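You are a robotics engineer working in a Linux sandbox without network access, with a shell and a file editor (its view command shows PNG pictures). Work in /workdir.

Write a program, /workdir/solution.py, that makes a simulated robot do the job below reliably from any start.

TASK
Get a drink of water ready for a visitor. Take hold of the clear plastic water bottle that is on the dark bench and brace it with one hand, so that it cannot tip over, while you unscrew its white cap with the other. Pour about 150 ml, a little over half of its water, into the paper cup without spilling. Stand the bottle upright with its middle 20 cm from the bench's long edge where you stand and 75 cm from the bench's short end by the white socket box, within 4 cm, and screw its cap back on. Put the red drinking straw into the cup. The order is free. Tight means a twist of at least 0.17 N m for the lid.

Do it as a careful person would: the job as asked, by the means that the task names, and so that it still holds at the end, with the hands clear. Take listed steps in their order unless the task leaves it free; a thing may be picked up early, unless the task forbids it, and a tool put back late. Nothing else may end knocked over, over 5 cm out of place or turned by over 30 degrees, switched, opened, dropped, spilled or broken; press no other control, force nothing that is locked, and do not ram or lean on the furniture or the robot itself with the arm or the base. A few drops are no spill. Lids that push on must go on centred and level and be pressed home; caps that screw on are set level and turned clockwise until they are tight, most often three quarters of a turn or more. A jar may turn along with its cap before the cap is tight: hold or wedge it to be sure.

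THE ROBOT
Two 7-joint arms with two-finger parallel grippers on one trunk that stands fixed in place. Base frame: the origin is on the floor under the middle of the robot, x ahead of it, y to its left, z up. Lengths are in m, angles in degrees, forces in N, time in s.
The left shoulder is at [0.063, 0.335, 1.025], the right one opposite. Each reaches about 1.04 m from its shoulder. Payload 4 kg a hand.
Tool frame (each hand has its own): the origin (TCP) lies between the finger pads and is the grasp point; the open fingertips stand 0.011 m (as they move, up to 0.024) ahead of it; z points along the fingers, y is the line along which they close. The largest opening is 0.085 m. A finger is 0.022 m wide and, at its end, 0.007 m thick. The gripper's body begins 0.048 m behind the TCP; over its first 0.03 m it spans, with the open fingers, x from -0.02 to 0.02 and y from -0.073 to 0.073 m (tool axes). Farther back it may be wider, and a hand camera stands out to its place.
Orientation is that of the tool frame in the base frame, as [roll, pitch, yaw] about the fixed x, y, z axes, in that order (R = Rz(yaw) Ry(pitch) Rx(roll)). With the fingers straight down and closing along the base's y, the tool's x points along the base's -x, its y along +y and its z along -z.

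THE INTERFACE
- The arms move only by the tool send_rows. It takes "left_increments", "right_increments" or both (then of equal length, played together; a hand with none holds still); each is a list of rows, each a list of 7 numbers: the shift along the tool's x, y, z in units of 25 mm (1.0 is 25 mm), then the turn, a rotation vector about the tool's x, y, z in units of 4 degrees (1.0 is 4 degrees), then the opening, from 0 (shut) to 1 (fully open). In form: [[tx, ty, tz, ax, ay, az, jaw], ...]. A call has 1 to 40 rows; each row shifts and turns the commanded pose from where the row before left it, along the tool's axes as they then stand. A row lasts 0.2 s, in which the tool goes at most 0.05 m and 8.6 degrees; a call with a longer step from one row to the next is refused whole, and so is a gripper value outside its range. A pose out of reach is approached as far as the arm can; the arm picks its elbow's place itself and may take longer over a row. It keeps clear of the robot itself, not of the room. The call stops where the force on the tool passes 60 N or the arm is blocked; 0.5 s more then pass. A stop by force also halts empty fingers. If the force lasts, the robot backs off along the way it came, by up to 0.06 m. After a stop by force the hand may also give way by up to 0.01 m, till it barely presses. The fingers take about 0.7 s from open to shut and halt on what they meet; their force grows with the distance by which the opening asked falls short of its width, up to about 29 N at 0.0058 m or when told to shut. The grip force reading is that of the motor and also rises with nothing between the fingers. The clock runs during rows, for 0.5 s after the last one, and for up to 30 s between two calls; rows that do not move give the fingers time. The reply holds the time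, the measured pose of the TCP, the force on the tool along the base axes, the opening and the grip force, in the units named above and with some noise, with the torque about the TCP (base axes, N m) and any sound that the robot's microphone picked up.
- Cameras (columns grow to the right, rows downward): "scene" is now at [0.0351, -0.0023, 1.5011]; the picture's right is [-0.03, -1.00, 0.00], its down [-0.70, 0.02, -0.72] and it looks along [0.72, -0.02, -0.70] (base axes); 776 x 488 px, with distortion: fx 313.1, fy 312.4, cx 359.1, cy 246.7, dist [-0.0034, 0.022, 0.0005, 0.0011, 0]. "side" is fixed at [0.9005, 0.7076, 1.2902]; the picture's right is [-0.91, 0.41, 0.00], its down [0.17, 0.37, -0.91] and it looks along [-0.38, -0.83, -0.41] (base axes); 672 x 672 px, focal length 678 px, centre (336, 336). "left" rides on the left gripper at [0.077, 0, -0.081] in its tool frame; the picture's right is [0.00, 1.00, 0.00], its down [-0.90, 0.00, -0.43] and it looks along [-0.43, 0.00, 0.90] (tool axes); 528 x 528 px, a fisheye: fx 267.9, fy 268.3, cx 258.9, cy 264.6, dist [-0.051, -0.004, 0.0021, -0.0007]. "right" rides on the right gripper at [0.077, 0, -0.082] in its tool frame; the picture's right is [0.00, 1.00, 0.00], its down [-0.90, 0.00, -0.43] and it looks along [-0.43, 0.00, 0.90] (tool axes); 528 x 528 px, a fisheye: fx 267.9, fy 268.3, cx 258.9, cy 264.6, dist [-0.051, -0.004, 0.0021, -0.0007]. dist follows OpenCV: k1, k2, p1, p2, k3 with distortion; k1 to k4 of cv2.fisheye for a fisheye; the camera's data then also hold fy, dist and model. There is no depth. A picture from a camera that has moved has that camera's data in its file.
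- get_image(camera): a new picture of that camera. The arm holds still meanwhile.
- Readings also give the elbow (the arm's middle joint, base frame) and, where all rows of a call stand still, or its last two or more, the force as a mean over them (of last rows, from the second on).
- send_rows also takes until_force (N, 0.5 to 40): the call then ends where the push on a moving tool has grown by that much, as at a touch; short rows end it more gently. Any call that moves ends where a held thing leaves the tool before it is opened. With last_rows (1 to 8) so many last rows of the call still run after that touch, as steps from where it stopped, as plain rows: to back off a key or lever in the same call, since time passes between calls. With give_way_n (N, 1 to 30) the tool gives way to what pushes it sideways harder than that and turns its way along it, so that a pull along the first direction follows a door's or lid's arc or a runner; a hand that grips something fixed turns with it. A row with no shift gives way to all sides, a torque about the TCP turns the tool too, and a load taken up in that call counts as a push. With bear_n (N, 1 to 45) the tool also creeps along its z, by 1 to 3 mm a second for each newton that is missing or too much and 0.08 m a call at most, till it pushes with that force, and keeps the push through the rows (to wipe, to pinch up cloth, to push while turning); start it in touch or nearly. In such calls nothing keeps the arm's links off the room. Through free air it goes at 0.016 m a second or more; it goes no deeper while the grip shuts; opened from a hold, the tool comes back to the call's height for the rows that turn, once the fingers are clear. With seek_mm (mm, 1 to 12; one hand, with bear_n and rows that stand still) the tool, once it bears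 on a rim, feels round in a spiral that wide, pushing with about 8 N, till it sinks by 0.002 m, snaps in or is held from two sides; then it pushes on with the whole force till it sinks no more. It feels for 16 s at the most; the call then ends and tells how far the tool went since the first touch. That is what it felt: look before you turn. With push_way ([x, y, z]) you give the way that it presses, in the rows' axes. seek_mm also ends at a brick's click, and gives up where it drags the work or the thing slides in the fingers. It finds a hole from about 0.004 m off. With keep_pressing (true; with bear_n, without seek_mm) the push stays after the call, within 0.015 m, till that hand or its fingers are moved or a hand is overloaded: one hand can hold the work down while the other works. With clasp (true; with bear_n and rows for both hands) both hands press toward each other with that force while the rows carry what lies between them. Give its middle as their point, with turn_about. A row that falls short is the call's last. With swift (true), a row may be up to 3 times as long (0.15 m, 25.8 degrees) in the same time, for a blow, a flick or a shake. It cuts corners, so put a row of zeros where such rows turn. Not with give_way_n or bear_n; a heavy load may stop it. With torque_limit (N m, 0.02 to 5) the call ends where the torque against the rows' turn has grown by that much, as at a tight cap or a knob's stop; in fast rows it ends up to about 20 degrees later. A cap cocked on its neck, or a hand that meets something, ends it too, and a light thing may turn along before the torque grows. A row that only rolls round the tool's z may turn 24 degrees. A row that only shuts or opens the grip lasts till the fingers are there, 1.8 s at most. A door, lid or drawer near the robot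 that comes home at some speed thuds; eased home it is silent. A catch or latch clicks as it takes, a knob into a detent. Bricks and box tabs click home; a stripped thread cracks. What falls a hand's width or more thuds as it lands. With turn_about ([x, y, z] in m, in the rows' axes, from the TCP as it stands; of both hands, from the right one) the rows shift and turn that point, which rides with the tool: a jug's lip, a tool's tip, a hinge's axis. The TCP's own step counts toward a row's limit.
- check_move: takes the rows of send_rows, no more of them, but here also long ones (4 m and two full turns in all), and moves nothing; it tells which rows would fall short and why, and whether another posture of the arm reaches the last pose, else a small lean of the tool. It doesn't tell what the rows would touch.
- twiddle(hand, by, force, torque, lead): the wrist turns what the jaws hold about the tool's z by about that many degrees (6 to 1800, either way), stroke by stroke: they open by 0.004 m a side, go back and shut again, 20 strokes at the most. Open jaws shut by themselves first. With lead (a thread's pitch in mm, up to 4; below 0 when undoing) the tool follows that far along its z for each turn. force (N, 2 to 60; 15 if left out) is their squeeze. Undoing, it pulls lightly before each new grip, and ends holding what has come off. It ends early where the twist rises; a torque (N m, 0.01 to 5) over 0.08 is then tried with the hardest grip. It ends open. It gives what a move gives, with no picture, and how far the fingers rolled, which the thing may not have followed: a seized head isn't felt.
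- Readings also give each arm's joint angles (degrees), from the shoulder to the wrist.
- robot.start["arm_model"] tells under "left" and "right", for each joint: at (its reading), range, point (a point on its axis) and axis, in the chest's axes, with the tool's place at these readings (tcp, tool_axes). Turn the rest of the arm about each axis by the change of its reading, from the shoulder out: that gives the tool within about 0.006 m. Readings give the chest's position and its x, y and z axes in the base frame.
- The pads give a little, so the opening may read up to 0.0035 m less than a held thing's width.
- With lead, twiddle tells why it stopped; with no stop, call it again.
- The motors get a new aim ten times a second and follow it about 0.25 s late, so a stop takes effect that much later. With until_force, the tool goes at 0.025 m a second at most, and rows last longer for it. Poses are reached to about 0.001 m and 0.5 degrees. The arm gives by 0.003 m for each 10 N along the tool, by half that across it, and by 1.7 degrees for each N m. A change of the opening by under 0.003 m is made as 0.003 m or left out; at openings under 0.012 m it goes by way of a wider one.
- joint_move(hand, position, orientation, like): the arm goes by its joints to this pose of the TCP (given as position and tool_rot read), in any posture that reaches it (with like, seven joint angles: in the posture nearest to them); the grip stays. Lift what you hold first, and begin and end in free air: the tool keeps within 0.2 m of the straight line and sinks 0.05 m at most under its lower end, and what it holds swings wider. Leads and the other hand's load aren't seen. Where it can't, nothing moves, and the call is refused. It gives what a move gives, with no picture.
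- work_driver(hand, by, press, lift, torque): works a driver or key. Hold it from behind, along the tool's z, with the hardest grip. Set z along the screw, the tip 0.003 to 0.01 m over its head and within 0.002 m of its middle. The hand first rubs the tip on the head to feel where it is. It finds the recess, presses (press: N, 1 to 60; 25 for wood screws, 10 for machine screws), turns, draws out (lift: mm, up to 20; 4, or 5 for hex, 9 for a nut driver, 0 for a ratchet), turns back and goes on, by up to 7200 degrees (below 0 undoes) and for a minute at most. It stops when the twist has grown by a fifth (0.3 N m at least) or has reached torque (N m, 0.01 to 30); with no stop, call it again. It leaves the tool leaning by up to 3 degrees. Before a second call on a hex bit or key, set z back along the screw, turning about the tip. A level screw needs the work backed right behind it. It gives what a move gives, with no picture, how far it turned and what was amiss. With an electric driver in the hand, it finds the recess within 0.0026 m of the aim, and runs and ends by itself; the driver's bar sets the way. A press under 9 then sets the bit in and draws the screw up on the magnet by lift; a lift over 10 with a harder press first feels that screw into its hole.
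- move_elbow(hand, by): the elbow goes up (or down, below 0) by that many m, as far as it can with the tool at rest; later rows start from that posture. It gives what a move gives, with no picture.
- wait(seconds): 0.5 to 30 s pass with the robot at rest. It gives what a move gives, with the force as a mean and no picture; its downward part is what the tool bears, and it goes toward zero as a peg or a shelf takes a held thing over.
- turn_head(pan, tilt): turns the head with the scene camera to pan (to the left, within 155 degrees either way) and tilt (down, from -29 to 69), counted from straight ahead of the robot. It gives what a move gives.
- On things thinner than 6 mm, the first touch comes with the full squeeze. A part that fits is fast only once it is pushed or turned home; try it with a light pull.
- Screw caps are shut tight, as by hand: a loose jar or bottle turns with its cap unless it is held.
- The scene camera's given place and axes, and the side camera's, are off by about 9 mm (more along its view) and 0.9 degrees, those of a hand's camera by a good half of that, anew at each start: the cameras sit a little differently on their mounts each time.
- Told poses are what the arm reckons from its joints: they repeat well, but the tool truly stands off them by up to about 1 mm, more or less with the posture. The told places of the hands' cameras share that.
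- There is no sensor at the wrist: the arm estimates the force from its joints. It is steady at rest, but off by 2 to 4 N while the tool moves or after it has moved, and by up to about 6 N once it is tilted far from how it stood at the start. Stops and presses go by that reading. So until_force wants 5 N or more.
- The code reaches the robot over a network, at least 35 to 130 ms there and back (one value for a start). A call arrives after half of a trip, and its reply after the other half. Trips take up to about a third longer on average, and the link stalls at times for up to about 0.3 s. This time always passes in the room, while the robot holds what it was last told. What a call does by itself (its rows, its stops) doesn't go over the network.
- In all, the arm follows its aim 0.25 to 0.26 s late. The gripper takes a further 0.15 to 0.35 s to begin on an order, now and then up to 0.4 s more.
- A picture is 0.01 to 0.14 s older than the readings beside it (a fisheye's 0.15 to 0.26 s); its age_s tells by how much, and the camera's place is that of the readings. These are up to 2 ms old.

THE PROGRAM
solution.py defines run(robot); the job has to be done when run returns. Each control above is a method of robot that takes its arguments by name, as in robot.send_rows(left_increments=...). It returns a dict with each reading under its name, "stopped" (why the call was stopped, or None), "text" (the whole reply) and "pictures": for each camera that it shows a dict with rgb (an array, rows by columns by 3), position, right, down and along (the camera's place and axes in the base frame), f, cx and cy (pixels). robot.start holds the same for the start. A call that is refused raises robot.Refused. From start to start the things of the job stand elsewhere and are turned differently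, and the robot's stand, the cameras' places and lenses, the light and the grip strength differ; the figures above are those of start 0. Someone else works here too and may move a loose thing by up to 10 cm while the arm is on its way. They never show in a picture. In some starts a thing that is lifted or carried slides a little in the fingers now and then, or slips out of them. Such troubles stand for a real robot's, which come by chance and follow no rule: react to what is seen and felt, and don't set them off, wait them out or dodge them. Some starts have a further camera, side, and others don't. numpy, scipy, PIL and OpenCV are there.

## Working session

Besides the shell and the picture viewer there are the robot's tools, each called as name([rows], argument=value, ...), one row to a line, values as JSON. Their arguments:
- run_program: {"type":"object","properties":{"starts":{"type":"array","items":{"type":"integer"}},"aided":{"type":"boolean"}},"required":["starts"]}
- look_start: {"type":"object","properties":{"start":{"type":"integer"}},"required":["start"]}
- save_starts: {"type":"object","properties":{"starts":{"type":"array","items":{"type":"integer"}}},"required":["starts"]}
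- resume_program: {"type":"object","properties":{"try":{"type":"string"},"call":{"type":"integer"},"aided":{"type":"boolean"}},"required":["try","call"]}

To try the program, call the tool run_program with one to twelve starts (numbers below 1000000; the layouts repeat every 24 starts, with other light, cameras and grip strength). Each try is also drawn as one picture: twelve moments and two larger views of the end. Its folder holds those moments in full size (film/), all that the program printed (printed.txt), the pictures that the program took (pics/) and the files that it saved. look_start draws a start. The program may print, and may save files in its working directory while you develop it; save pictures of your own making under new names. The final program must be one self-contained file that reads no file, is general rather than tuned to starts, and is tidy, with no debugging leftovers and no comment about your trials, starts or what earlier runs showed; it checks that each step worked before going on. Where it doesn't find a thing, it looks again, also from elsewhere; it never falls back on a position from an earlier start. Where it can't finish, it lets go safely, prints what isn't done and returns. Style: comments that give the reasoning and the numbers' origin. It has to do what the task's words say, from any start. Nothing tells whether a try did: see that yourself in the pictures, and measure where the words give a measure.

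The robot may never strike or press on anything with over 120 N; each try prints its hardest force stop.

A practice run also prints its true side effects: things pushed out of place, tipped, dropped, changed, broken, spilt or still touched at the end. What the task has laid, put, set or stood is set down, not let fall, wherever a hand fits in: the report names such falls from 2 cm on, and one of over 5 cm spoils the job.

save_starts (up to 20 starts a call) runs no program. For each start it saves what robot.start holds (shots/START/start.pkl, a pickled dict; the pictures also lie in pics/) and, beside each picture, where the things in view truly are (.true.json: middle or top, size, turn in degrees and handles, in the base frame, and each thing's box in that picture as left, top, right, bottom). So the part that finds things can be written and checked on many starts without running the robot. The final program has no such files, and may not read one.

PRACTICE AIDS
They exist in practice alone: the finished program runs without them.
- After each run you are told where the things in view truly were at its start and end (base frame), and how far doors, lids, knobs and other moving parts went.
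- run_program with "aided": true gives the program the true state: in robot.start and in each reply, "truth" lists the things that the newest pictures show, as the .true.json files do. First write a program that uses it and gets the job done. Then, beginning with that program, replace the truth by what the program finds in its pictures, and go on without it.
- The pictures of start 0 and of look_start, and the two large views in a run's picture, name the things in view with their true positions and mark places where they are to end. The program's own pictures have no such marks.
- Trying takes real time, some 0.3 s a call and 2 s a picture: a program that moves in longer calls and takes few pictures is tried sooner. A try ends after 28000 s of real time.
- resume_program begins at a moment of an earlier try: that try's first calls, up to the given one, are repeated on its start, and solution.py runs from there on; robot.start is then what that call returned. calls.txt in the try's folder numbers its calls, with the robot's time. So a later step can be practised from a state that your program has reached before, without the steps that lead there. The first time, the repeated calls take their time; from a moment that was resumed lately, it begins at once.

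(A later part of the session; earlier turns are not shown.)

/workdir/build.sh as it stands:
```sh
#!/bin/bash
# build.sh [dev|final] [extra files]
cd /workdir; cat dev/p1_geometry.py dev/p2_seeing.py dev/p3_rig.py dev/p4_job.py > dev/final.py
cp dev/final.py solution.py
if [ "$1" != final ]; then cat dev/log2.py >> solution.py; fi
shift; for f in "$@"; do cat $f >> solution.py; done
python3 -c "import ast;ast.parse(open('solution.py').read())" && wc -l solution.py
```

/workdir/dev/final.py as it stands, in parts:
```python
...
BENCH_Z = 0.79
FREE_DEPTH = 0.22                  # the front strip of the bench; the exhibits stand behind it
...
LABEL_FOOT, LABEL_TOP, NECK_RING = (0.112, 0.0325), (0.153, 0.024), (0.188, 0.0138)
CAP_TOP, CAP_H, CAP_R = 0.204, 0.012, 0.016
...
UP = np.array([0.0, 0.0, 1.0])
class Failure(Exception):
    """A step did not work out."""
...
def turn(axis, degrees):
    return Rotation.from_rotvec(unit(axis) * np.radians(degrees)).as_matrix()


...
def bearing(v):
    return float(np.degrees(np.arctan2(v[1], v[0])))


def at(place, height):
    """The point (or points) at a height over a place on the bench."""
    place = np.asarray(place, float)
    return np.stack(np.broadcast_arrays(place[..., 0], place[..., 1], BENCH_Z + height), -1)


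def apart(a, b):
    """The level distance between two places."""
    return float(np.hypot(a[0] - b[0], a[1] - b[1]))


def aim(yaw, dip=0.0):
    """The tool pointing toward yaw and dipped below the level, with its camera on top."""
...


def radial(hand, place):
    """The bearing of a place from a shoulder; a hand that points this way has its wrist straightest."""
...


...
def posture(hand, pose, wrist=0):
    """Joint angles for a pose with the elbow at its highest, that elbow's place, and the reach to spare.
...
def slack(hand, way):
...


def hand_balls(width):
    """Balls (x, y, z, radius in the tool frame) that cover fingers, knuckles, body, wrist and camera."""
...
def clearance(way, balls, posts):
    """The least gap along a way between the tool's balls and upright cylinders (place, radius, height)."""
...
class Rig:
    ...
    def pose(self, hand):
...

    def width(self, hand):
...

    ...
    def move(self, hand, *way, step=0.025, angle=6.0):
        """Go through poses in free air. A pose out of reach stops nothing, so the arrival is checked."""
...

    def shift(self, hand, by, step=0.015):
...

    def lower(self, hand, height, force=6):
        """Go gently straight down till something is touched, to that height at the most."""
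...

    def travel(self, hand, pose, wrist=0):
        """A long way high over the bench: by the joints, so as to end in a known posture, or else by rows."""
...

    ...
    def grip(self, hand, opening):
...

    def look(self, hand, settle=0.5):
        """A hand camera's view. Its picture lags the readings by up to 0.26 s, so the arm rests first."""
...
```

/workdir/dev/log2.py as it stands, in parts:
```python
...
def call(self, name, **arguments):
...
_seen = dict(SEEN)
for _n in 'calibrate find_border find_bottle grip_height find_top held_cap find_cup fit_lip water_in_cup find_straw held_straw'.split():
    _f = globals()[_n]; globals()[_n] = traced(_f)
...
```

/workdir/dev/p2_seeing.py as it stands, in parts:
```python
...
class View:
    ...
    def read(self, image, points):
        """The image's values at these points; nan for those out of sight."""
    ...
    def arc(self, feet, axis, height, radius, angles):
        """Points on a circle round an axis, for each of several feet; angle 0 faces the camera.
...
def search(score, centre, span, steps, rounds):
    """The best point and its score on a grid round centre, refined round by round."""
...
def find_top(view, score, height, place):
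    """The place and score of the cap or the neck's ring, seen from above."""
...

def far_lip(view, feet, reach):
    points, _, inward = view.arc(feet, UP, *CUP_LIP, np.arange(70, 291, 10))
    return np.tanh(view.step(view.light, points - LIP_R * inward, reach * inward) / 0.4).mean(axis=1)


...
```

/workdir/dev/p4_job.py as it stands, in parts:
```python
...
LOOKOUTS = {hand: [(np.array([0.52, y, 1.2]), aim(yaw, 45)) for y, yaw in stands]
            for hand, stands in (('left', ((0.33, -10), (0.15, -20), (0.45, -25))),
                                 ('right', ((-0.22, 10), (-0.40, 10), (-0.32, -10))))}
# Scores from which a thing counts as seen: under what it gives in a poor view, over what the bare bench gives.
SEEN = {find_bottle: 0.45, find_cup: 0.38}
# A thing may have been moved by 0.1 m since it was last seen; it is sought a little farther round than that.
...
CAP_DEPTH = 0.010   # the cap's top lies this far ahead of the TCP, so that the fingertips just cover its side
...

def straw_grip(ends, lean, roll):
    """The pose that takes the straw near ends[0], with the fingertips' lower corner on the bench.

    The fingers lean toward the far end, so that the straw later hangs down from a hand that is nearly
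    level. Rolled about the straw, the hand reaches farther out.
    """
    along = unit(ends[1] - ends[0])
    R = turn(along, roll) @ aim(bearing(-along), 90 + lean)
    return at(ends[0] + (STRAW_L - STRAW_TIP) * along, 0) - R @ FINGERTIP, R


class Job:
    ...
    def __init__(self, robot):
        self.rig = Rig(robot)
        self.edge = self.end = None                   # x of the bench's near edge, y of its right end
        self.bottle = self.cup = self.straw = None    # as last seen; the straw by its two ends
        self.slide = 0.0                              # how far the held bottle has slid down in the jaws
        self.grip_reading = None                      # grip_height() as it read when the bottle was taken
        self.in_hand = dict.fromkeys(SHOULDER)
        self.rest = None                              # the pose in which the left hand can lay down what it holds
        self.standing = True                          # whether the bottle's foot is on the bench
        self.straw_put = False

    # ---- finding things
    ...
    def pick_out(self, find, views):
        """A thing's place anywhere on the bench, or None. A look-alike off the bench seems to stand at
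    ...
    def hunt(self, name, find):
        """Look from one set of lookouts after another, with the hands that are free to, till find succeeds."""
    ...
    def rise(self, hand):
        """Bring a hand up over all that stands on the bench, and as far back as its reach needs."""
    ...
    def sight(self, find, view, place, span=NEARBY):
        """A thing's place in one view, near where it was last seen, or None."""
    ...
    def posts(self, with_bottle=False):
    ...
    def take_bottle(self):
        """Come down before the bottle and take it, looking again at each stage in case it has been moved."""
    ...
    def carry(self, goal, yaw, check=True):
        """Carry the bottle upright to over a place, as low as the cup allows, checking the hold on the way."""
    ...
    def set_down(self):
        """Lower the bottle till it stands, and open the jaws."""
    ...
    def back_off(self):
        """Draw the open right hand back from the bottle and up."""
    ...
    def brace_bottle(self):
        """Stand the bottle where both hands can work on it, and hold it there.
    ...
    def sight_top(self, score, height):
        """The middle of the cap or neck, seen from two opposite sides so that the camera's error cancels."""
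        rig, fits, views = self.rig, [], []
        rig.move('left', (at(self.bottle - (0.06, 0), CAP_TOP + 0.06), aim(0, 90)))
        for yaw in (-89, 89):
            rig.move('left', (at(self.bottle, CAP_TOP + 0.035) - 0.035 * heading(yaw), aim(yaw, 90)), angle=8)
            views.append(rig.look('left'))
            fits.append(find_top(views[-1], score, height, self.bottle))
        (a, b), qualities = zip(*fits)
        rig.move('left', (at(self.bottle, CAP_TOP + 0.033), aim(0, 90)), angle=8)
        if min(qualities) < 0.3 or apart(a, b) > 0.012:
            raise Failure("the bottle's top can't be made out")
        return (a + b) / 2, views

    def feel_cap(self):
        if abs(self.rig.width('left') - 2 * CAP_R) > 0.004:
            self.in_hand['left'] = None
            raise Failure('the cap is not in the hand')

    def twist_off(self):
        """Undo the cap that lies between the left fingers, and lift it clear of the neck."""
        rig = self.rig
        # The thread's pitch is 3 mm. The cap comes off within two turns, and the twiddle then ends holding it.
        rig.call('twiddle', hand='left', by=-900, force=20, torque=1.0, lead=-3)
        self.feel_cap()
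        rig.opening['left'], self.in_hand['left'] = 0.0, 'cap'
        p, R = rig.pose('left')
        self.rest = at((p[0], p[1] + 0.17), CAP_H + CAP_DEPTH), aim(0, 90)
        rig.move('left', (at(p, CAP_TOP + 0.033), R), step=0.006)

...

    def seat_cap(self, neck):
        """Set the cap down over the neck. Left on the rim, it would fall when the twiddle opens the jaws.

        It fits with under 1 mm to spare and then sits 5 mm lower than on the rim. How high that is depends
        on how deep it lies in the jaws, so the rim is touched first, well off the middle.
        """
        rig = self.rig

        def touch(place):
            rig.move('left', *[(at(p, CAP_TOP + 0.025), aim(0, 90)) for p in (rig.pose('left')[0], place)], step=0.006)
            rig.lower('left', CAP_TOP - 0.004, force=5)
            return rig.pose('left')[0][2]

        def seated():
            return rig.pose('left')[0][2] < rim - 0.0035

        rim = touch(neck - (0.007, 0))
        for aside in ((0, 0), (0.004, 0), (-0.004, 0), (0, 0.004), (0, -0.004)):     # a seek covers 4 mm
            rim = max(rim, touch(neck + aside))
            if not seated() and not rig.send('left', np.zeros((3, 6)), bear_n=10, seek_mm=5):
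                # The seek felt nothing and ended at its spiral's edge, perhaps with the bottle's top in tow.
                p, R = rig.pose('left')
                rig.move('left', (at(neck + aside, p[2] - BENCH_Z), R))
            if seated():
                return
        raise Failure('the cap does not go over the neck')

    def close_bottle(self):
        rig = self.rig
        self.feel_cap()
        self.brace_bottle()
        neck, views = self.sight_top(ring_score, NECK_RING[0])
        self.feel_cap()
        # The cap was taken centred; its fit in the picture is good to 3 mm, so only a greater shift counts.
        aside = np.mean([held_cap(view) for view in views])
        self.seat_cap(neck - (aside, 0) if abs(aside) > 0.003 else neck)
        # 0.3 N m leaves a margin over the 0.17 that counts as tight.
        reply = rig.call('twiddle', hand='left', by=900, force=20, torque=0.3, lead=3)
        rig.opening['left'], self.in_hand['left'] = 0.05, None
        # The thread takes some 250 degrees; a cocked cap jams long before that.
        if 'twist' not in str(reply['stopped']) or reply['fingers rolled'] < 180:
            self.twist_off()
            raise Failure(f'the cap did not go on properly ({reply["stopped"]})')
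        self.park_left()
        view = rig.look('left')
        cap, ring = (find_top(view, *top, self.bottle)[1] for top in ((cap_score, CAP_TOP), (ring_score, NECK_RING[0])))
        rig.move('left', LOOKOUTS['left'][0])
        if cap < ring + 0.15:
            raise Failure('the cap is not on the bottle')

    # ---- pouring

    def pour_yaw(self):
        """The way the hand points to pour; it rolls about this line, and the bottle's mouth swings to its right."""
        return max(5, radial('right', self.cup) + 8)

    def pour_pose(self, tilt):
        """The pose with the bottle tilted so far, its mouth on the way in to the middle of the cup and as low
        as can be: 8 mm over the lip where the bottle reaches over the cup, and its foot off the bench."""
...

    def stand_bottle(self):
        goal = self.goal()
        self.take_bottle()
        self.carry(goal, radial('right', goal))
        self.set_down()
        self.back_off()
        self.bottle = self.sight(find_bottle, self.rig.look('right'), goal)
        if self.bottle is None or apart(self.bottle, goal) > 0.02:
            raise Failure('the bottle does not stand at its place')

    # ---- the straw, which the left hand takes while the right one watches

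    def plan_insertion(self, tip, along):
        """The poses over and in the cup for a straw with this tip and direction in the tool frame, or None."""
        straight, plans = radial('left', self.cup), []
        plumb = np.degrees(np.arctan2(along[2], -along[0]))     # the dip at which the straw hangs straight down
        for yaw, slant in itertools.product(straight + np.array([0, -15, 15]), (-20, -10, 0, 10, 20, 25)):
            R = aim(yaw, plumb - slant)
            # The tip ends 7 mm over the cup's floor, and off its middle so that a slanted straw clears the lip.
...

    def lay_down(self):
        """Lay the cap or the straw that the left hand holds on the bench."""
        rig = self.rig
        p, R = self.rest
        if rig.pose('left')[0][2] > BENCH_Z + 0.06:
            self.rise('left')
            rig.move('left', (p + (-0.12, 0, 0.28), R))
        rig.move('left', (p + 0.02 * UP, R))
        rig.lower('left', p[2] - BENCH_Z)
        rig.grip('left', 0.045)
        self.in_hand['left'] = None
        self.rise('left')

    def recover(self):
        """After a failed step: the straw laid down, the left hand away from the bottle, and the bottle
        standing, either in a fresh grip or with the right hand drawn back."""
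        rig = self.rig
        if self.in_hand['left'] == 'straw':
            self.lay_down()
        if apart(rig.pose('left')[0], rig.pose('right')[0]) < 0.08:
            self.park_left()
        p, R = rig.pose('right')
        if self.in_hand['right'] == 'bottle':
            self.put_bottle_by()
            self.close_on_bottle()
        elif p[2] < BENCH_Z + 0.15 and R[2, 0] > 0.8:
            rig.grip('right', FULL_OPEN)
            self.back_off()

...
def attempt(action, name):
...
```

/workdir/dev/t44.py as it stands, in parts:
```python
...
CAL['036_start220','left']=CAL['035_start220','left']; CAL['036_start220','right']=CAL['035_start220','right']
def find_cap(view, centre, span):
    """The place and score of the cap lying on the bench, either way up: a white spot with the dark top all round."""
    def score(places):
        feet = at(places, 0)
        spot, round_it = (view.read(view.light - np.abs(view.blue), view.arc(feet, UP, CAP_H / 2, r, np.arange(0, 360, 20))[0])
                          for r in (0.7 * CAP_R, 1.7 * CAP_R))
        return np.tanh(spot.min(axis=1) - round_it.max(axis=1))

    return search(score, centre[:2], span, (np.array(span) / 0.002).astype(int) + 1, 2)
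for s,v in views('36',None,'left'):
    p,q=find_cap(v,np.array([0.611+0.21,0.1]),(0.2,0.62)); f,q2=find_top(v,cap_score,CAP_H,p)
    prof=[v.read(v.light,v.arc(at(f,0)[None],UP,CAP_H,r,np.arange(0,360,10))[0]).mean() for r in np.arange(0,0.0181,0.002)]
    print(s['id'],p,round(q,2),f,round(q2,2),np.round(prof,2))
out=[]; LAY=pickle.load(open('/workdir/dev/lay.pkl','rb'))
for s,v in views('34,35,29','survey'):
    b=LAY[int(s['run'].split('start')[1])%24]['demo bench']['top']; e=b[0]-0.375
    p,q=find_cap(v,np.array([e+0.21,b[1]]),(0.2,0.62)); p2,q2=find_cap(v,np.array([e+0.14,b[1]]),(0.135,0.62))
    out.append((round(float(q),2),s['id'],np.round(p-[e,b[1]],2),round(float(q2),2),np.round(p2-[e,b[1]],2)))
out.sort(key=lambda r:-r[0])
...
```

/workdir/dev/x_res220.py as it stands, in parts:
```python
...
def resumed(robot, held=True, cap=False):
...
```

```bash
cd /workdir && python3 - <<'E'
s=open('dev/p2_seeing.py').read()
s=s.replace('''def far_lip(view''','''def find_cap(view, centre, span):
    """The place and score of the cap lying on the bench, either way up: a white spot, dark all round."""
    def score(places):
        circles = (view.arc(at(places, 0), UP, CAP_H / 2, r * CAP_R, np.arange(0, 360, 20))[0] for r in (0.7, 1.7))
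        spot, round_it = (view.read(view.light - np.abs(view.blue), circle) for circle in circles)
        return np.tanh(spot.min(axis=1) - round_it.max(axis=1))

    return search(score, centre[:2], span, (np.array(span) / 0.002).astype(int) + 1, 2)


def upside_down(view, cap):
    """Whether the cap on the bench shows its hollow, whose shade is darker than the 3 mm rim round it."""
    circles = (view.arc(at(cap, 0)[None], UP, CAP_H, CAP_R - r, np.arange(0, 360, 10))[0] for r in (0.0018, 0.005))
    rim, inside = (view.read(view.light, circle).mean() for circle in circles)
    return rim - inside > 0.08


def far_lip(view''')
open('dev/p2_seeing.py','w').write(s)

s=open('dev/p4_job.py').read()
s=s.replace("SEEN = {find_bottle: 0.45, find_cup: 0.38}","SEEN = {find_bottle: 0.45, find_cup: 0.38, find_cap: 0.35}")
s=s.replace("""        self.straw_put = False
""","""        self.opened = self.straw_put = False
""")
a=s.index("    def feel_cap(self):"); b=s.index("    def seat_cap(self, neck):")
s=s[:a]+'''    def holds_cap(self):
        """Whether the left jaws, told to shut, stay as wide as the cap."""
        self.in_hand['left'] = 'cap' if abs(self.rig.width('left') - 2 * CAP_R) < 0.004 else None
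        return self.in_hand['left'] is not None

    def feel_cap(self):
        if not self.holds_cap():
            raise Failure('the cap is not in the hand')

    def cap_is_on(self):
        """Whether the bottle's top, seen by the parked left hand, looks more like the cap than the open neck."""
        view = self.rig.look('left')
        cap, ring = (find_top(view, *top, self.bottle)[1] for top in ((cap_score, CAP_TOP), (ring_score, NECK_RING[0])))
        return cap > ring + 0.15

    def twist_off(self):
        """Undo the cap that lies between the left fingers, and lift it clear of the neck."""
        rig = self.rig
        # The thread's pitch is 3 mm. The cap comes off within two turns, and the twiddle then ends holding it.
        rig.call('twiddle', hand='left', by=-900, force=20, torque=1.0, lead=-3)
        self.feel_cap()
        rig.opening['left'], self.opened = 0.0, True
        p, R = rig.pose('left')
        rig.move('left', (at(p, CAP_TOP + 0.033), R), step=0.006)

    def park_left(self):
        """Bring the left hand beside the braced bottle's top; coming from over it, the wrist unwinds on the way."""
        rig = self.rig
        (p, R), beside = rig.pose('left'), at(rig.pose('right')[0], CAP_TOP + 0.035) + (-0.02, 0.1, 0)
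        if apart(p, rig.pose('right')[0]) < 0.08:
            rig.move('left', (at(p, CAP_TOP + 0.035), R), step=0.01)
            rig.move('left', (beside - (0, 0.02, 0), aim(bearing(R[:, 0]) / 2, 90)), angle=8)
        rig.move('left', (beside, aim(0, 90)), angle=8)

    def rest_cap(self):
        """Keep the cap 5 mm over the bench, well left of the bottle: it can't bounce away from there."""
        self.rest = at((self.edge + 0.08, 0.53), CAP_H + CAP_DEPTH), aim(0, 90)
        self.rig.move('left', (self.rest[0] + 0.005 * UP, self.rest[1]))

    def open_bottle(self):
        rig = self.rig
        self.brace_bottle()
        if not self.opened:
            rig.opening['left'] = 0.05
            rig.move('left', (at(self.bottle - (0.06, 0), CAP_TOP + 0.06), aim(0, 90)))
            cap, _ = self.sight_top(cap_score, CAP_TOP)
            rig.move('left', (at(cap, CAP_TOP + 0.03), aim(0, 90)), (at(cap, CAP_TOP + CAP_DEPTH), aim(0, 90)), step=0.008)
            self.twist_off()
        self.park_left()
        if self.holds_cap():
            self.rest_cap()
        elif self.cap_is_on():
            self.opened = False
            raise Failure('the cap is still on the bottle')

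    def cap_way(self, cap, dips):
        """Poses close over and round the cap on the bench, at the first of these dips that will do."""
        for dip, aside in itertools.product(dips, (0, 25, -25)):
            R = aim(radial('left', cap) + aside, dip)
            p = at(cap, CAP_H + 0.004) - (CAP_DEPTH + CAP_H / 2) * R[:, 2]
            way = [(p + 0.02 * UP - 0.03 * R[:, 2], R), (p, R)]
            if clearance(way, hand_balls(0.05), self.posts(True)) > 0.008 and slack('left', way) > 0:
                return dip, *way
        raise Failure('the hand has no free way to the cap')

    def fetch_cap(self):
        """Take up the cap where it has fallen, with the bottle stood out of the way.

        Upside down, or too far out for the fingers to point straight down, it is first taken at a slant and
        laid down anew. To turn it over, the hand rolls half a turn at the bench's edge, with its camera
        hanging beyond; the cap then touches down at 45 degrees, and settles upright from under 70.
        """
        rig = self.rig
        self.stand_bottle()
        for _ in range(4):
            cap = self.hunt('cap', lambda views: self.pick_out(find_cap, views))
            if cap[0] > self.edge + FREE_DEPTH + 0.05:
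                raise Failure('the cap lies among the exhibits')
            rig.grip('left', 0.05)
            _, (p, R), _ = self.cap_way(cap, (60, 45))
            rig.move('left', (p + (-0.06, 0, 0.22), R), (p, R))
            view = rig.look('left')
            cap, quality = find_top(view, cap_score, CAP_H, cap)
            if quality < 0.4:
                continue
            inverted = upside_down(view, cap)
            dip, over, round_it = self.cap_way(cap, (30,) if inverted else (90, 60))
            rig.move('left', over, round_it, step=0.01)
            rig.lower('left', round_it[0][2] - BENCH_Z - 0.014)
            rig.shift('left', 0.001 * UP)
            rig.grip('left', 0.0)
            self.feel_cap()
            if dip == 90:
                rig.shift('left', 0.03 * UP)
                return self.rest_cap()
            R = aim(-10, 15) @ turn(UP, 180) if inverted else aim(10, dip)
            self.rest = at((self.edge + 0.065, 0.5), CAP_H / 2) - (CAP_DEPTH + CAP_H / 2) * R[:, 2], R
            self.lay_down()
        raise Failure("the cap can't be taken the right way up")

'''+s[b:]
s=s.replace("""        rig.move('left', (at(self.bottle - (0.06, 0), CAP_TOP + 0.06), aim(0, 90)))
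        for yaw in (-89, 89):""","""        for yaw in (-89, 89):""")
s=s.replace("""        self.feel_cap()
        self.brace_bottle()
        neck, views""","""        if not self.holds_cap():
            self.fetch_cap()
        self.brace_bottle()
        self.park_left()
        neck, views""")
old=s[s.index("        view = rig.look('left')\n        cap, ring = "):s.index("    # ---- pouring")]
s=s.replace(old,"""        closed = self.cap_is_on()
        rig.move('left', LOOKOUTS['left'][0])
        if not closed:
            raise Failure('the cap is not on the bottle')

""")
old=s[s.index("    def stand_bottle(self):"):s.index("    # ---- the straw")]
s=s.replace(old,"""    def stand_bottle(self):
        goal = self.goal()
        if self.in_hand['right'] or self.bottle is None or apart(self.bottle, goal) > 0.02:
            self.take_bottle()
            self.carry(goal, radial('right', goal))
            self.set_down()
            self.back_off()
            self.bottle = self.sight(find_bottle, self.rig.look('right'), goal)
        if self.bottle is None or apart(self.bottle, goal) > 0.02:
            raise Failure('the bottle does not stand at its place')

""")
old=s[s.index("    def lay_down(self):"):s.index("    def recover(self):")]
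s=s.replace(old,'''    def lay_down(self):
        """Lay the cap or the straw that the left hand holds on the bench."""
        rig = self.rig
        p, R = self.rest
        if np.linalg.norm(rig.pose('left')[0] - p) > 0.04 or rig.pose('left')[1][:, 0] @ R[:, 0] < 0.9:
            self.rise('left')
            rig.travel('left', (p + (-0.12, 0, 0.28), R), wrist=1)
        rig.move('left', (p + 0.025 * UP, R))
        rig.lower('left', p[2] - BENCH_Z - 0.003)
        rig.grip('left', 0.05)
        self.in_hand['left'] = None
        self.rise('left')

''')
open('dev/p4_job.py','w').write(s)
s=open('dev/log2.py').read()
s=s.replace("held_cap find_cup","held_cap find_cap upside_down find_cup")
open('dev/log2.py','w').write(s)
E
cat > dev/x_fetch.py <<'E'
def _run(robot):
    job=resumed(robot); rig=job.rig; job.opened=True
    for k in range(3):
        if attempt(job.close_bottle,'closing'): break
        attempt(job.recover,'recovering')
    job.stand_bottle(); rig.look('left')
E
./build.sh dev dev/x_res220.py dev/x_fetch.py
```

```text
1372 solution.py
```

resume_program(try="035_start220", call=61, aided=true)

```text
start 220: the program ran to its end; ended at 224 s after 55 calls; force stops 0; side effects: none; picture: runs/037_start220/film.png
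truly, at the start (base frame, m): water bottle middle [0.816, 0.084, 0.89], turned 113.0 degrees; paper cup middle [0.765, -0.273, 0.846], turned -148.0 degrees; demo bench top [0.99, 0.14, 0.79], turned -90.0 degrees; drinking straw middle [0.71, 0.187, 0.793], turned 0.0 degrees
truly, at the end (base frame, m): water bottle middle [0.812, 0.202, 0.89], turned 110.0 degrees; paper cup middle [0.765, -0.273, 0.846], turned -148.0 degrees; demo bench top [0.99, 0.14, 0.79], turned -90.0 degrees; drinking straw middle [0.71, 0.187, 0.793], turned 0.0 degrees; lid middle [0.812, 0.202, 0.989], turned 22.0 degrees; locating pin middle [0.948, 0.139, 0.845], turned -90.0 degrees; locating pin middle [0.948, 0.157, 0.845], turned -90.0 degrees; locating pin middle [0.948, 0.121, 0.845], turned -90.0 degrees; locating pin middle [0.948, 0.103, 0.845], turned -90.0 degrees; pin block middle [0.93, 0.13, 0.803], turned -90.0 degrees; flag desk stand middle [0.925, 0.26, 0.806], turned -90.0 degrees; hex key middle [0.92, 0.02, 0.792], turned -10.0 degrees; flag desk stand middle [0.93, 0.35, 0.806], turned -90.0 degrees; kitchen scale tare button middle [1.044, 0.095, 0.809], slid to -0.0 (shut 0.0, open 0.002)
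truly, parts that move: button slides from 0 (shut) to 2 (open) mm: -0 at the start, -0 to -0 on the way, -0 at the end; kitchen scale tare button slides from 0 (shut) to 2 (open) mm: -0 at the start, -0 to -0 on the way, -0 at the end
```

```bash
cd /workdir && cut -c1-220 runs/037_start220/log.txt | grep -v "grip_height" | head -40; cat runs/037_start220/calls.txt | sed -n '58,66p' | cut -c1-200
```

```text
  2 pic 0 right  tle[0.717, -0.039, 0.929]/0 cup[0.765, -0.273, 0.846]/0 raw[0.71, 0.187, 0.793]/90 lid[0.664, 0.463, 1.013]/0
  3 121.8 send_ r carry [0.7138, -0.0382, 0.9211] q [44, 64, -3, 93, -58, -80, 21] F [-3.4, -3.3, -2.5] w 0.0571 13.2 
  4 124.6 send_ r carry [0.7031, 0.0948, 0.9202] q [47, 65, -3, 91, -42, -74, 19] F [-3.7, -2.0, -3.2] w 0.0571 13.4 
  6 pic 1 right check_hold<carry<brace_bottle<close_bottle tle[0.707, 0.095, 0.929]/0 cup[0.765, -0.273, 0.846]/0 raw[0.71, 0.187, 0.793]/90 lid[0.664, 0.463, 1.012]/0
  7 127.7 send_ r carry [0.6917, 0.2274, 0.9195] q [47, 67, -3, 83, -23, -62, 14] F [-2.7, -3.3, -2.7] w 0.0571 12.2 
  9 pic 2 right check_hold<carry<brace_bottle<close_bottle tle[0.695, 0.228, 0.93]/0 cup[0.765, -0.273, 0.846]/0 raw[0.71, 0.187, 0.793]/90 lid[0.664, 0.463, 1.012]/0
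 10 130.8 send_ r carry [0.6805, 0.3604, 0.9197] q [45, 73, -6, 63, 1, -46, 5] F [-4.3, -2.5, -4.0] w 0.0571 12.9 
 12 pic 3 right check_hold<carry<brace_bottle<close_bottle tle[0.683, 0.362, 0.93]/0 cup[0.765, -0.273, 0.846]/0 raw[0.71, 0.187, 0.793]/90 lid[0.664, 0.463, 1.012]/0
 13 135.3 send_ r set_down [0.6809, 0.3597, 0.8808] q [45, 78, -6, 61, 2, -48, 4] F [-3.0, -2.3, -1.3] w 0.0571 13.3 
 14 136.8 send_ r set_down [0.6809, 0.3597, 0.8809] q [45, 78, -6, 61, 2, -48, 4] F [-2.3, -2.5, -0.2] w 0.0852 0.1 
 16 pic 4 right close_on_bottle<brace_bottle<close_bottle tle[0.684, 0.362, 0.89]/0 cup[0.765, -0.273, 0.846]/0 raw[0.71, 0.187, 0.793]/90 lid[0.664, 0.463, 1.013]/0
      > find_bottle (([0.6822, 0.3609]), np.float32(0.74042386))
 17 138.8 send_ r close_on_bottle [0.6823, 0.3607, 0.8847] q [45, 77, -6, 61, 2, -48, 4] F [-3.1, -2.1, -0.2] w 0.0852 0.1 
 18 140.7 send_ r close_on_bottle [0.682, 0.3607, 0.8851] q [45, 77, -6, 61, 2, -48, 4] F [-3.8, -2.5, 0.5] w 0.0571 13.0 
 20 pic 5 right close_on_bottle<brace_bottle<close_bottle tle[0.684, 0.363, 0.891]/0 cup[0.765, -0.273, 0.846]/0 raw[0.71, 0.187, 0.793]/90 lid[0.664, 0.463, 1.013]/0
 21 142.7 send_ l park_left [0.6623, 0.4609, 1.0289] q [-12, 46, 1, 40, 0, 94, 13] F [0.0, 0.3, -0.6] w 0.0312 24.9 
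 22 145.6 send_ l sight_top [0.6811, 0.3957, 1.0302] q [-10, 49, -15, 36, 11, 96, 91] F [-1.4, 0.2, 0.5] w 0.0312 24.4 
 24 pic 6 left sight_top<close_bottle tle[0.684, 0.363, 0.891]/0 cup[0.765, -0.273, 0.846]/0 raw[0.71, 0.187, 0.793]/90 lid[0.68, 0.395, 1.014]/0
      > find_top (([0.6854, 0.3629]), np.float32(0.6660497))
 25 152.0 send_ l sight_top [0.6815, 0.3253, 1.0299] q [6, 47, 16, 39, -12, 95, -84] F [0.6, 1.2, -0.7] w 0.0312 24.7 
 27 pic 7 left sight_top<close_bottle tle[0.684, 0.363, 0.891]/0 cup[0.765, -0.273, 0.846]/0 raw[0.71, 0.187, 0.793]/90 lid[0.681, 0.326, 1.014]/1
      > find_top (([0.6832, 0.3601]), np.float32(0.66357607))
 28 156.1 send_ l sight_top [0.6823, 0.3608, 1.0274] q [-3, 47, 0, 38, 0, 95, 3] F [-1.0, -2.2, 0.9] w 0.0312 25.1 
      > held_cap 0.0012444444444444443
      > held_cap -0.0002000000000000001
 29 157.3 send_ l seat_cap [0.6771, 0.3618, 1.019] q [-3, 46, 1, 42, 0, 92, 3] F [-0.7, 0.5, 1.0] w 0.0312 24.4 
 30 158.8 send_ l seat_cap [0.6776, 0.3616, 1.013] q [-3, 46, 1, 42, 0, 91, 3] F [-1.9, -0.9, 2.4] w 0.0312 24.5 stopped in row 5 (left hand): the force on the tool changed by as much as was asked; the commanded pose now
 31 160.2 send_ l seat_cap [0.6838, 0.3615, 1.0189] q [-3, 48, 0, 38, 0, 94, 3] F [-0.5, -0.5, 1.1] w 0.0312 25.0 
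 32 161.7 send_ l seat_cap [0.6835, 0.3615, 1.0131] q [-3, 48, 0, 40, 0, 93, 3] F [-1.7, 0.0, 2.3] w 0.0312 24.4 stopped in row 5 (left hand): the force on the tool changed by as much as was asked; the commanded pose now
 33 166.6 send_ l seat_cap [0.6856, 0.362, 1.0074] q [-3, 48, 0, 40, 0, 92, 3] F [-1.4, -0.3, 1.6] w 0.0312 25.0 the left tool went since the first touch: [0.0015, 0.0004, -0.0054] | stopped in row 3 (left hand): it sank
 34 195.5 twidd l close_bottle [0.6855, 0.361, 1.0053] q [-5, 48, -5, 41, 3, 91, 36] F [1.0, 0.5, -0.3] w 0.0464 0.1 fingers rolled: 250.0 | strokes: 4 | stopped: the twist at the wrist rose to the torque asked for
 35 196.7 send_ l park_left [0.6855, 0.3612, 1.0294] q [-5, 48, -5, 36, 3, 96, 36] F [-0.4, 0.2, -0.6] w 0.0504 0.1 
 36 198.1 send_ l park_left [0.6628, 0.44, 1.0291] q [-11, 45, -2, 42, 1, 93, 28] F [-1.3, -1.4, -0.4] w 0.0504 0.1 
 37 199.2 send_ l park_left [0.6627, 0.4601, 1.0288] q [-12, 46, 2, 40, -1, 94, 12] F [-1.0, -2.0, 0.4] w 0.0504 0.1 
 39 pic 8 left cap_is_on<close_bottle tle[0.684, 0.361, 0.891]/0 cup[0.765, -0.273, 0.846]/0 raw[0.71, 0.187, 0.793]/90 lid[0.684, 0.362, 0.989]/0
      > find_top (([0.6822, 0.3602]), np.float32(0.6771045))
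      > find_top (([0.702 , 0.3813]), np.float32(0.17351913))
 40 203.2 send_ l close_bottle [0.5194, 0.331, 1.2001] q [-15, -9, -4, 103, -22, 45, 30] F [-0.8, -1.4, -3.5] w 0.0504 0.0 
 41 204.6 send_ r carry [0.6827, 0.36, 0.9205] q [45, 73, -6, 63, 2, -46, 5] F [-3.9, -3.1, -2.3] w 0.0564 11.1 
 42 206.5 send_ r carry [0.7467, 0.2802, 0.9192] q [39, 72, -5, 66, 1, -48, 4] F [-2.8, -1.0, -3.1] w 0.0564 10.3 
58 116.6 s send_rows
59 117.7 s wait
60 117.8 s get_image
61 119.9 s send_rows
62 121.0 s wait
63 121.0 s get_image
64 121.8 s send_rows
65 124.6 s send_rows
66 125.6 s wait
```

```bash
cd /workdir && cat > dev/x_fetch.py <<'E'
def _run(robot):
    global upside_down
    job=resumed(robot); rig=job.rig; job.opened=True
    if job.holds_cap():
        job.rest_cap(); rig.grip('left',0.045); rig.shift('left',0.03*UP); rig.grip('left',0.0)
    real=upside_down; once=[True]
    def fake(view,cap):
        r=real(view,cap); print('upside down',r,cap,TRUTH['lid']['centre'],TRUTH['lid']['tilt'])
        return once.pop() if once else r
    upside_down=fake
    for k in range(3):
        if attempt(job.close_bottle,'closing'): break
        attempt(job.recover,'recovering')
    job.stand_bottle(); rig.look('left')
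E
./build.sh dev dev/x_res220.py dev/x_fetch.py
```

```text
1380 solution.py
```

resume_program(try="035_start220", call=60, aided=true)

```text
start 220: the program crashed; ended at 120 s after 3 calls; force stops 0; side effects: water is still touched; picture: runs/038_start220/film.png
truly, at the start (base frame, m): water bottle middle [0.816, 0.084, 0.89], turned 113.0 degrees; paper cup middle [0.765, -0.273, 0.846], turned -148.0 degrees; demo bench top [0.99, 0.14, 0.79], turned -90.0 degrees; drinking straw middle [0.71, 0.187, 0.793], turned 0.0 degrees
truly, at the end (base frame, m): water bottle middle [0.707, 0.095, 0.929], turned 91.0 degrees; paper cup middle [0.765, -0.273, 0.846], turned -148.0 degrees; demo bench top [0.99, 0.14, 0.79], turned -90.0 degrees; drinking straw middle [0.71, 0.187, 0.793], turned 0.0 degrees; lid middle [0.636, 0.48, 0.796], turned -39.0 degrees; pin block middle [0.93, 0.13, 0.803], turned -90.0 degrees; locating pin middle [0.948, 0.103, 0.845], turned -90.0 degrees; locating pin middle [0.948, 0.121, 0.845], turned -90.0 degrees; locating pin middle [0.948, 0.139, 0.845], turned -90.0 degrees; locating pin middle [0.948, 0.157, 0.845], turned -90.0 degrees; hex key middle [0.92, 0.02, 0.792], turned -10.0 degrees; flag desk stand middle [0.925, 0.26, 0.806], turned -90.0 degrees; folded cleaning cloth middle [0.95, 0.57, 0.8], turned -90.0 degrees; flag desk stand middle [0.93, 0.35, 0.806], turned -90.0 degrees; kitchen scale tare button middle [1.044, 0.095, 0.809], slid to -0.0 (shut 0.0, open 0.002); button middle [0.997, -0.18, 0.811], slid to -0.0 (shut 0.0, open 0.002)
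truly, parts that move: kitchen scale tare button slides from 0 (shut) to 2 (open) mm: -0 at the start, -0 to -0 on the way, -0 at the end; button slides from 0 (shut) to 2 (open) mm: -0 at the start, -0 to -0 on the way, -0 at the end
Traceback (most recent call last):
  File "solution.py", line 1350, in run
    try: _run(robot)
         ~~~~^^^^^^^
  File "solution.py", line 1371, in _run
    job.rest_cap(); rig.grip('left',0.045); rig.shift('left',0.03*UP); rig.grip('left',0.0)
    ~~~~~~~~~~~~^^
  File "solution.py", line 877, in rest_cap
    self.rig.move('left', (self.rest[0] + 0.005 * UP, self.rest[1]))
    ~~~~~~~~~~~~~^^^^^^^^^^^^^^^^^^^^^^^^^^^^^^^^^^^^^^^^^^^^^^^^^^^
  File "solution.py", line 510, in move
    raise Failure(f'the {hand} hand did not get where it was sent ({stopped or "out of reach"})')
<run_path>.Failure: the left hand did not get where it was sent (stopped in row 3 (left hand): the held thing left the tool; the commanded pose is now the measured one)
```

```bash
cd /workdir && sed -i "s/    if job.holds_cap():/    if job.holds_cap() and attempt(job.rest_cap,'resting'):/; s/        job.rest_cap(); rig.grip/        rig.grip/" dev/x_fetch.py && ./build.sh dev dev/x_res220.py dev/x_fetch.py
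```

```text
1380 solution.py
```

resume_program(try="035_start220", call=60, aided=true)

```text
start 220: the program ran to its end; ended at 246 s after 77 calls; force stops 0; side effects: water/cap on the floor; picture: runs/039_start220/film.png
truly, at the start (base frame, m): water bottle middle [0.816, 0.084, 0.89], turned 113.0 degrees; paper cup middle [0.765, -0.273, 0.846], turned -148.0 degrees; demo bench top [0.99, 0.14, 0.79], turned -90.0 degrees; drinking straw middle [0.71, 0.187, 0.793], turned 0.0 degrees
truly, at the end (base frame, m): water bottle middle [0.815, 0.202, 0.89], turned 119.0 degrees; paper cup middle [0.765, -0.273, 0.846], turned -148.0 degrees; demo bench top [0.99, 0.14, 0.79], turned -90.0 degrees; drinking straw middle [0.71, 0.187, 0.793], turned 0.0 degrees
truly, parts that move: kitchen scale tare button slides from 0 (shut) to 2 (open) mm: -0 at the start, -0 to -0 on the way, -0 at the end; button slides from 0 (shut) to 2 (open) mm: -0 at the start, -0 to -0 on the way, -0 at the end
upside down False [0.6902 0.5298] [0.691, 0.529, 0.796] 0
While closing: the left hand did not get where it was sent (stopped in row 12 (left hand): the held thing left the tool; the commanded pose is now the measured one).
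While closing: the cap is nowhere to be seen.
While closing: the cap is nowhere to be seen.
```

```bash
cd /workdir && cut -c1-250 runs/039_start220/log.txt | grep -v "grip_height" | sed -n '1,8p;24,52p'
```

```text
  2 pic 0 right  tle[0.707, 0.095, 0.929]/0 cup[0.765, -0.273, 0.846]/0 raw[0.71, 0.187, 0.793]/90 lid[0.664, 0.463, 1.012]/0
  3 121.4 send_ l rest_cap [0.6913, 0.5311, 0.8173] q [-18, 60, 1, 50, -1, 70, 18] F [0.1, -0.7, -0.2] w 0.0312 24.3 
  4 122.6 send_ l  [0.6912, 0.531, 0.8168] q [-18, 60, 1, 49, -1, 70, 18] F [0.3, -0.2, 0.1] w 0.0451 0.0 
  5 123.9 send_ l  [0.6913, 0.5307, 0.8482] q [-18, 59, 1, 47, -1, 74, 18] F [-0.5, 0.2, -0.6] w 0.0451 0.2 
  6 125.3 send_ l  [0.6913, 0.5307, 0.8478] q [-18, 59, 1, 47, -1, 74, 18] F [-0.4, 0.1, -0.5] w 0.0 14.4 
  7 126.0 send_ r carry [0.7035, 0.0945, 0.9195] q [47, 65, -3, 91, -42, -73, 18] F [-3.2, -2.3, -2.9] w 0.0571 13.3 
  8 128.3 send_ r carry [0.7573, 0.1482, 0.9211] q [41, 67, -1, 82, -22, -62, 12] F [-3.3, -1.7, -2.7] w 0.0571 13.7 
 10 pic 1 right check_hold<carry<stand_bottle<fetch_cap<close_bottle tle[0.76, 0.149, 0.931]/0 cup[0.765, -0.273, 0.846]/0 raw[0.71, 0.187, 0.793]/90 lid[0.691, 0.529, 0.796]/0
      > find_cap (([0.6964, 0.5367]), np.float32(0.7355028))
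      > find_cap (([0.6898, 0.5367]), np.float32(0.42013538))
      > find_cap (([0.6964, 0.5367]), np.float32(0.7355028))
      > find_cap (([0.6898, 0.5367]), np.float32(0.42013538))
 27 158.9 send_ l fetch_cap [0.5201, 0.3304, 1.1996] q [-8, -9, 1, 103, -19, 44, 28] F [-1.4, -1.8, -2.5] w 0.0496 0.1 
 28 163.5 send_ l fetch_cap [0.6748, 0.5296, 0.8673] q [-15, 39, 5, 95, -11, 16, 10] F [-0.8, 0.1, -1.1] w 0.0496 0.0 
 30 pic 6 left fetch_cap<close_bottle tle[0.815, 0.202, 0.89]/0 cup[0.765, -0.273, 0.846]/0 raw[0.71, 0.187, 0.793]/90 lid[0.691, 0.529, 0.796]/0
      > find_top (([0.6902, 0.5298]), np.float32(0.80882424))
      > upside_down False
 31 167.5 send_ l fetch_cap [0.6773, 0.5256, 0.8128] q [-24, 53, -9, 119, -3, -52, 9] F [-1.5, -4.4, -2.1] w 0.0496 0.0 
 32 168.9 send_ l fetch_cap [0.677, 0.5259, 0.8101] q [-24, 54, -9, 119, -2, -53, 8] F [-1.5, -3.6, -1.8] w 0.0496 0.1 stopped in row 4 (left hand): the force on the tool changed by as much as was asked; the commanded pose now lies on the row's line,
 33 169.6 send_ l fetch_cap [0.6771, 0.526, 0.811] q [-24, 54, -9, 119, -3, -53, 9] F [-1.4, -3.6, -2.9] w 0.0496 0.1 
 34 171.0 send_ l fetch_cap [0.6777, 0.5257, 0.8117] q [-24, 54, -9, 119, -3, -52, 9] F [-1.2, -3.3, -1.8] w 0.0316 24.1 
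 35 174.0 send_ l rise [0.6391, 0.5147, 1.0893] q [-24, 13, -7, 115, -7, -7, 9] F [-1.6, -1.2, -1.5] w 0.0316 25.3 
   REFUSED joint_move was refused (it found no way there; nothing moved)
 37 180.4 send_ l lay_down [0.541, 0.5024, 1.0802] q [-99, 75, -106, 129, -60, -29, -55] F [-0.4, -2.8, -4.1] w 0.0316 25.0 
 38 183.3 send_ l lay_down [0.6609, 0.503, 0.8245] q [-82, 114, -86, 115, -22, -31, -46] F [-1.6, -4.2, -3.0] w 0.0 19.6 stopped in row 12 (left hand): the held thing left the tool; the commanded pose is now the measured one
 39 186.1 send_ l rise [0.623, 0.4924, 1.0908] q [-85, 76, -105, 120, -58, -35, -55] F [-2.3, -3.0, -6.4] w 0.0 19.4 heard: thud
 40 192.0 joint l hunt [0.52, 0.3299, 1.1998] q [-9, -9, 0, 103, -19, 44, 28] F [0.1, -2.0, -3.9] w 0.0 20.2 
 41 192.9 joint r hunt [0.5199, -0.2194, 1.1999] q [19, -8, 2, 102, 7, 41, -10] F [-2.2, -1.4, 0.1] w 0.0852 0.1 
 43 pic 7 left hunt<fetch_cap<close_bottle tle[0.815, 0.202, 0.89]/0 cup[0.765, -0.273, 0.846]/0 raw[0.71, 0.187, 0.793]/90
 45 pic 8 right hunt<fetch_cap<close_bottle tle[0.815, 0.202, 0.89]/0 cup[0.765, -0.273, 0.846]/0 raw[0.71, 0.187, 0.793]/90
      > find_cap (([ 1.0184, -0.172 ]), np.float32(0.052775417))
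      > find_cap (([ 0.6998, -0.2427]), np.float32(0.019447736))
      > find_cap (([ 1.0124, -0.17  ]), np.float32(0.04441818))
      > find_cap (([ 1.0124, -0.1553]), np.float32(-0.00021791458))
      > find_cap (([ 0.6938, -0.234 ]), np.float32(-0.019224182))
      > find_cap (([ 0.7004, -0.2433]), np.float32(0.022000577))
 46 198.0 joint l hunt [0.5201, 0.1496, 1.2002] q [17, -5, -4, 100, 2, 40, -3] F [-0.9, 0.6, -4.6] w 0.0 20.2 
```

```bash
cd /workdir && python3 - <<'E'
exec(open('/workdir/dev/lab.py').read())
for edge in (0.61,0.665):
  for y in (0.55,0.62):
    for yaw in (-20,-10,0):
        R0=aim(yaw,15); R=R0@turn(UP,180); p=at((edge+0.065,y),0.016)-0.016*R[:,2]
        B=hand_balls(0.03); C=p+B[:,:3]@R.T
        G=[np.hypot(max(edge+0.009-c[0],0),max(c[2]-BENCH_Z,0))-r for c,r in zip(C[4:],B[4:,3])]
        print(edge,y,yaw,round(min(G),3),B[4+np.argmin(G)],np.round(posture('left',(p+0.28*UP,R0),-1)[0]),np.round(posture('left',(p+0.14*UP,R0@turn(UP,90)),-1)[0]),np.round(posture('left',(p,R),-1)[0]))
E
```

```text
0.61 0.55 -20 0.01 [ 0.    -0.036 -0.032  0.018] [-46.  32.   0. 100.  85. -62. -50.] [-46.  48.   0. 105.  75. -66.  62.] [-46.  66.   0. 101.  70. -70. 167.]
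0.61 0.55 -10 0.01 [ 0.    -0.036 -0.032  0.018] [-42.  28.   0. 109.  72. -53. -43.] [-42.  45.   0. 114.  59. -63.  71.] [-42.  65.   0. 110.  53. -72. 176.]
0.61 0.55 0 0.01 [ 0.    -0.036 -0.032  0.018] [-36.  24.   0. 116.  53. -45. -32.] [-36.  43.   0. 121.  40. -63.  80.] [ -36.   65.    0.  117.   36.  -76. -179.]
0.61 0.62 -20 0.01 [ 0.    -0.036 -0.032  0.018] [-51.  38.   0.  89.  91. -66. -56.] [-51.  51.   0.  93.  83. -67.  54.] [-51.  68.   0.  89.  78. -69. 157.]
0.61 0.62 -10 0.01 [ 0.    -0.036 -0.032  0.018] [-48.  33.   0.  99.  80. -57. -49.] [-48.  48.   0. 104.  69. -62.  63.] [-48.  66.   0. 100.  63. -68. 167.]
0.61 0.62 0 0.01 [ 0.    -0.036 -0.032  0.018] [-44.  28.   0. 108.  65. -48. -41.] [-44.  45.   0. 113.  51. -60.  72.] [-44.  65.   0. 108.  45. -70. 175.]
0.665 0.55 -20 0.01 [ 0.    -0.036 -0.032  0.018] [-41.  36.   0.  92.  84. -58. -54.] [-41.  51.   0.  96.  74. -62.  57.] [-41.  68.   0.  92.  68. -66. 161.]
0.665 0.55 -10 0.01 [ 0.    -0.036 -0.032  0.018] [-37.  32.   0. 101.  70. -49. -46.] [-37.  47.   0. 105.  57. -58.  67.] [-37.  66.   0. 101.  51. -67. 170.]
0.665 0.55 0 0.01 [ 0.    -0.036 -0.032  0.018] [-32.  28.   0. 108.  51. -41. -34.] [-32.  45.   0. 112.  38. -57.  76.] [-32.  65.   0. 108.  33. -69. 176.]
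0.665 0.62 -20 0.01 [ 0.    -0.036 -0.032  0.018] [-47.  42.   0.  81.  91. -63. -61.] [-47.  54.   0.  85.  82. -64.  48.] [-47.  70.   0.  81.  77. -66. 151.]
0.665 0.62 -10 0.01 [ 0.    -0.036 -0.032  0.018] [-44.  37.   0.  91.  79. -52. -53.] [-44.  51.   0.  96.  67. -58.  58.] [-44.  68.   0.  92.  60. -64. 162.]
0.665 0.62 0 0.01 [ 0.    -0.036 -0.032  0.018] [-39.  32.   0. 100.  63. -43. -43.] [-39.  48.   0. 104.  49. -55.  69.] [-39.  66.   0. 100.  42. -65. 170.]
```

```bash
cd /workdir && python3 - <<'E'
s=open('dev/p4_job.py').read()
a=s.index("    def cap_way(self"); b=s.index("    def seat_cap(self, neck):")
s=s[:a]+'''    def cap_way(self, cap, dips):
        """The first of these dips that will do for the cap on the bench, with poses close over and round it."""
        for dip, aside in itertools.product(dips, (0, 25, -25)):
            p, R = cap_grip(cap, aim(radial('left', cap) + aside, dip))
            way = [(p + 0.03 * UP - 0.03 * R[:, 2], R), (p + 0.01 * UP, R)]
            if clearance(way, hand_balls(0.05), self.posts(True)) > 0.008 and slack('left', way) > 0:
                return dip, *way
        raise Failure('the hand has no free way to the cap')

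    def turn_cap_over(self):
        """Roll the hand half a turn at the bench's edge, where its camera can hang down beyond.

        Taken at a dip of 30 degrees and held out at 15, the cap then meets the bench tilted by 45; it
        settles upright from under 70. Only off to the left has the wrist's last joint room for this roll.
        """
        p, R = cap_grip((self.edge + 0.07, 0.58), aim(-20, 15))
        self.rise('left')
        self.rig.travel('left', (p + 0.28 * UP, R), wrist=-1)
        self.rig.move('left', *[(p + 0.15 * UP, R @ turn(UP, roll)) for roll in (0, 90, 180)])
        self.rest = p, R @ turn(UP, 180)

    def fetch_cap(self):
        """Take up the cap where it has fallen, with the bottle stood out of the way. Upside down, or too far
        out for the fingers to point straight down, it is first taken at a slant and laid down anew."""
        rig = self.rig
        self.stand_bottle()
        for _ in range(4):
            cap = self.hunt('cap', lambda views: self.pick_out(find_cap, views))
            if cap[0] > self.edge + FREE_DEPTH + 0.05:
                raise Failure('the cap lies among the exhibits')
            rig.grip('left', 0.05)
            _, (p, R), _ = self.cap_way(cap, (60, 45))
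            rig.move('left', (p + (-0.06, 0, 0.22), R), (p, R))
            view = rig.look('left')
            cap, quality = find_top(view, cap_score, CAP_H, cap)
            if quality < 0.4:
                continue
            dip, *way = self.cap_way(cap, (30,) if upside_down(view, cap) else (90, 60))
            rig.move('left', *way, step=0.01)
            rig.lower('left', way[1][0][2] - BENCH_Z - 0.014)
            rig.shift('left', 0.001 * UP)
            rig.grip('left', 0.0)
            self.feel_cap()
            rig.shift('left', 0.03 * UP)
            if dip == 90:
                return self.rest_cap()
            if dip == 30:
                self.turn_cap_over()
            else:
                self.rest = cap_grip((self.edge + 0.07, 0.5), aim(10, dip))
            self.lay_down()
        raise Failure("the cap can't be taken the right way up")

'''+s[b:]
s=s.replace("self.rest = at((self.edge + 0.08, 0.53), CAP_H + CAP_DEPTH), aim(0, 90)","self.rest = cap_grip((self.edge + 0.08, 0.53), aim(0, 90))")
s=s.replace('''def straw_grip(ends''','''def cap_grip(place, R):
    """The pose, turned so, that has the fingers round the cap as it lies on the bench."""
    return at(place, CAP_H / 2) - (CAP_DEPTH + CAP_H / 2) * R[:, 2], R


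def straw_grip(ends''')
s=s.replace("""        if np.linalg.norm(rig.pose('left')[0] - p) > 0.04 or rig.pose('left')[1][:, 0] @ R[:, 0] < 0.9:
            self.rise('left')
            rig.travel('left', (p + (-0.12, 0, 0.28), R), wrist=1)
""","""        if apart(rig.pose('left')[0], p) > 0.04:
            self.rise('left')
            rig.move('left', (p + (-0.12, 0, 0.28), R))
""")
open('dev/p4_job.py','w').write(s)
E
./build.sh dev dev/x_res220.py dev/x_fetch.py
```

```text
1393 solution.py
```

resume_program(try="035_start220", call=60, aided=true)

```text
start 220: the program ran to its end; ended at 377 s after 143 calls; force stops 0; side effects: none; picture: runs/040_start220/film.png
truly, at the start (base frame, m): water bottle middle [0.816, 0.084, 0.89], turned 113.0 degrees; paper cup middle [0.765, -0.273, 0.846], turned -148.0 degrees; demo bench top [0.99, 0.14, 0.79], turned -90.0 degrees; drinking straw middle [0.71, 0.187, 0.793], turned 0.0 degrees
truly, at the end (base frame, m): water bottle middle [0.812, 0.201, 0.89], turned 109.0 degrees; paper cup middle [0.765, -0.273, 0.846], turned -148.0 degrees; demo bench top [0.99, 0.14, 0.79], turned -90.0 degrees; drinking straw middle [0.71, 0.187, 0.793], turned 0.0 degrees; lid middle [0.812, 0.201, 0.989], turned -160.0 degrees; locating pin middle [0.948, 0.139, 0.845], turned -90.0 degrees; locating pin middle [0.948, 0.157, 0.845], turned -90.0 degrees; locating pin middle [0.948, 0.121, 0.845], turned -90.0 degrees; locating pin middle [0.948, 0.103, 0.845], turned -90.0 degrees; pin block middle [0.93, 0.13, 0.803], turned -90.0 degrees; flag desk stand middle [0.925, 0.26, 0.806], turned -90.0 degrees; hex key middle [0.92, 0.02, 0.792], turned -10.0 degrees; flag desk stand middle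 [0.93, 0.35, 0.806], turned -90.0 degrees; kitchen scale tare button middle [1.044, 0.095, 0.809], slid to -0.0 (shut 0.0, open 0.002)
truly, parts that move: kitchen scale tare button slides from 0 (shut) to 2 (open) mm: -0 at the start, -0 to -0 on the way, -0 at the end; button slides from 0 (shut) to 2 (open) mm: -0 at the start, -0 to -0 on the way, -0 at the end
upside down False [0.6889 0.5324] [0.689, 0.532, 0.796] 0
While closing: the left hand did not get where it was sent (stopped in row 5 (left hand): the held thing left the tool; the commanded pose is now the measured one).
upside down True [0.6688 0.5822] [0.689, 0.532, 0.796] 0
upside down False [0.6719 0.5746] [0.672, 0.574, 0.796] 0
```

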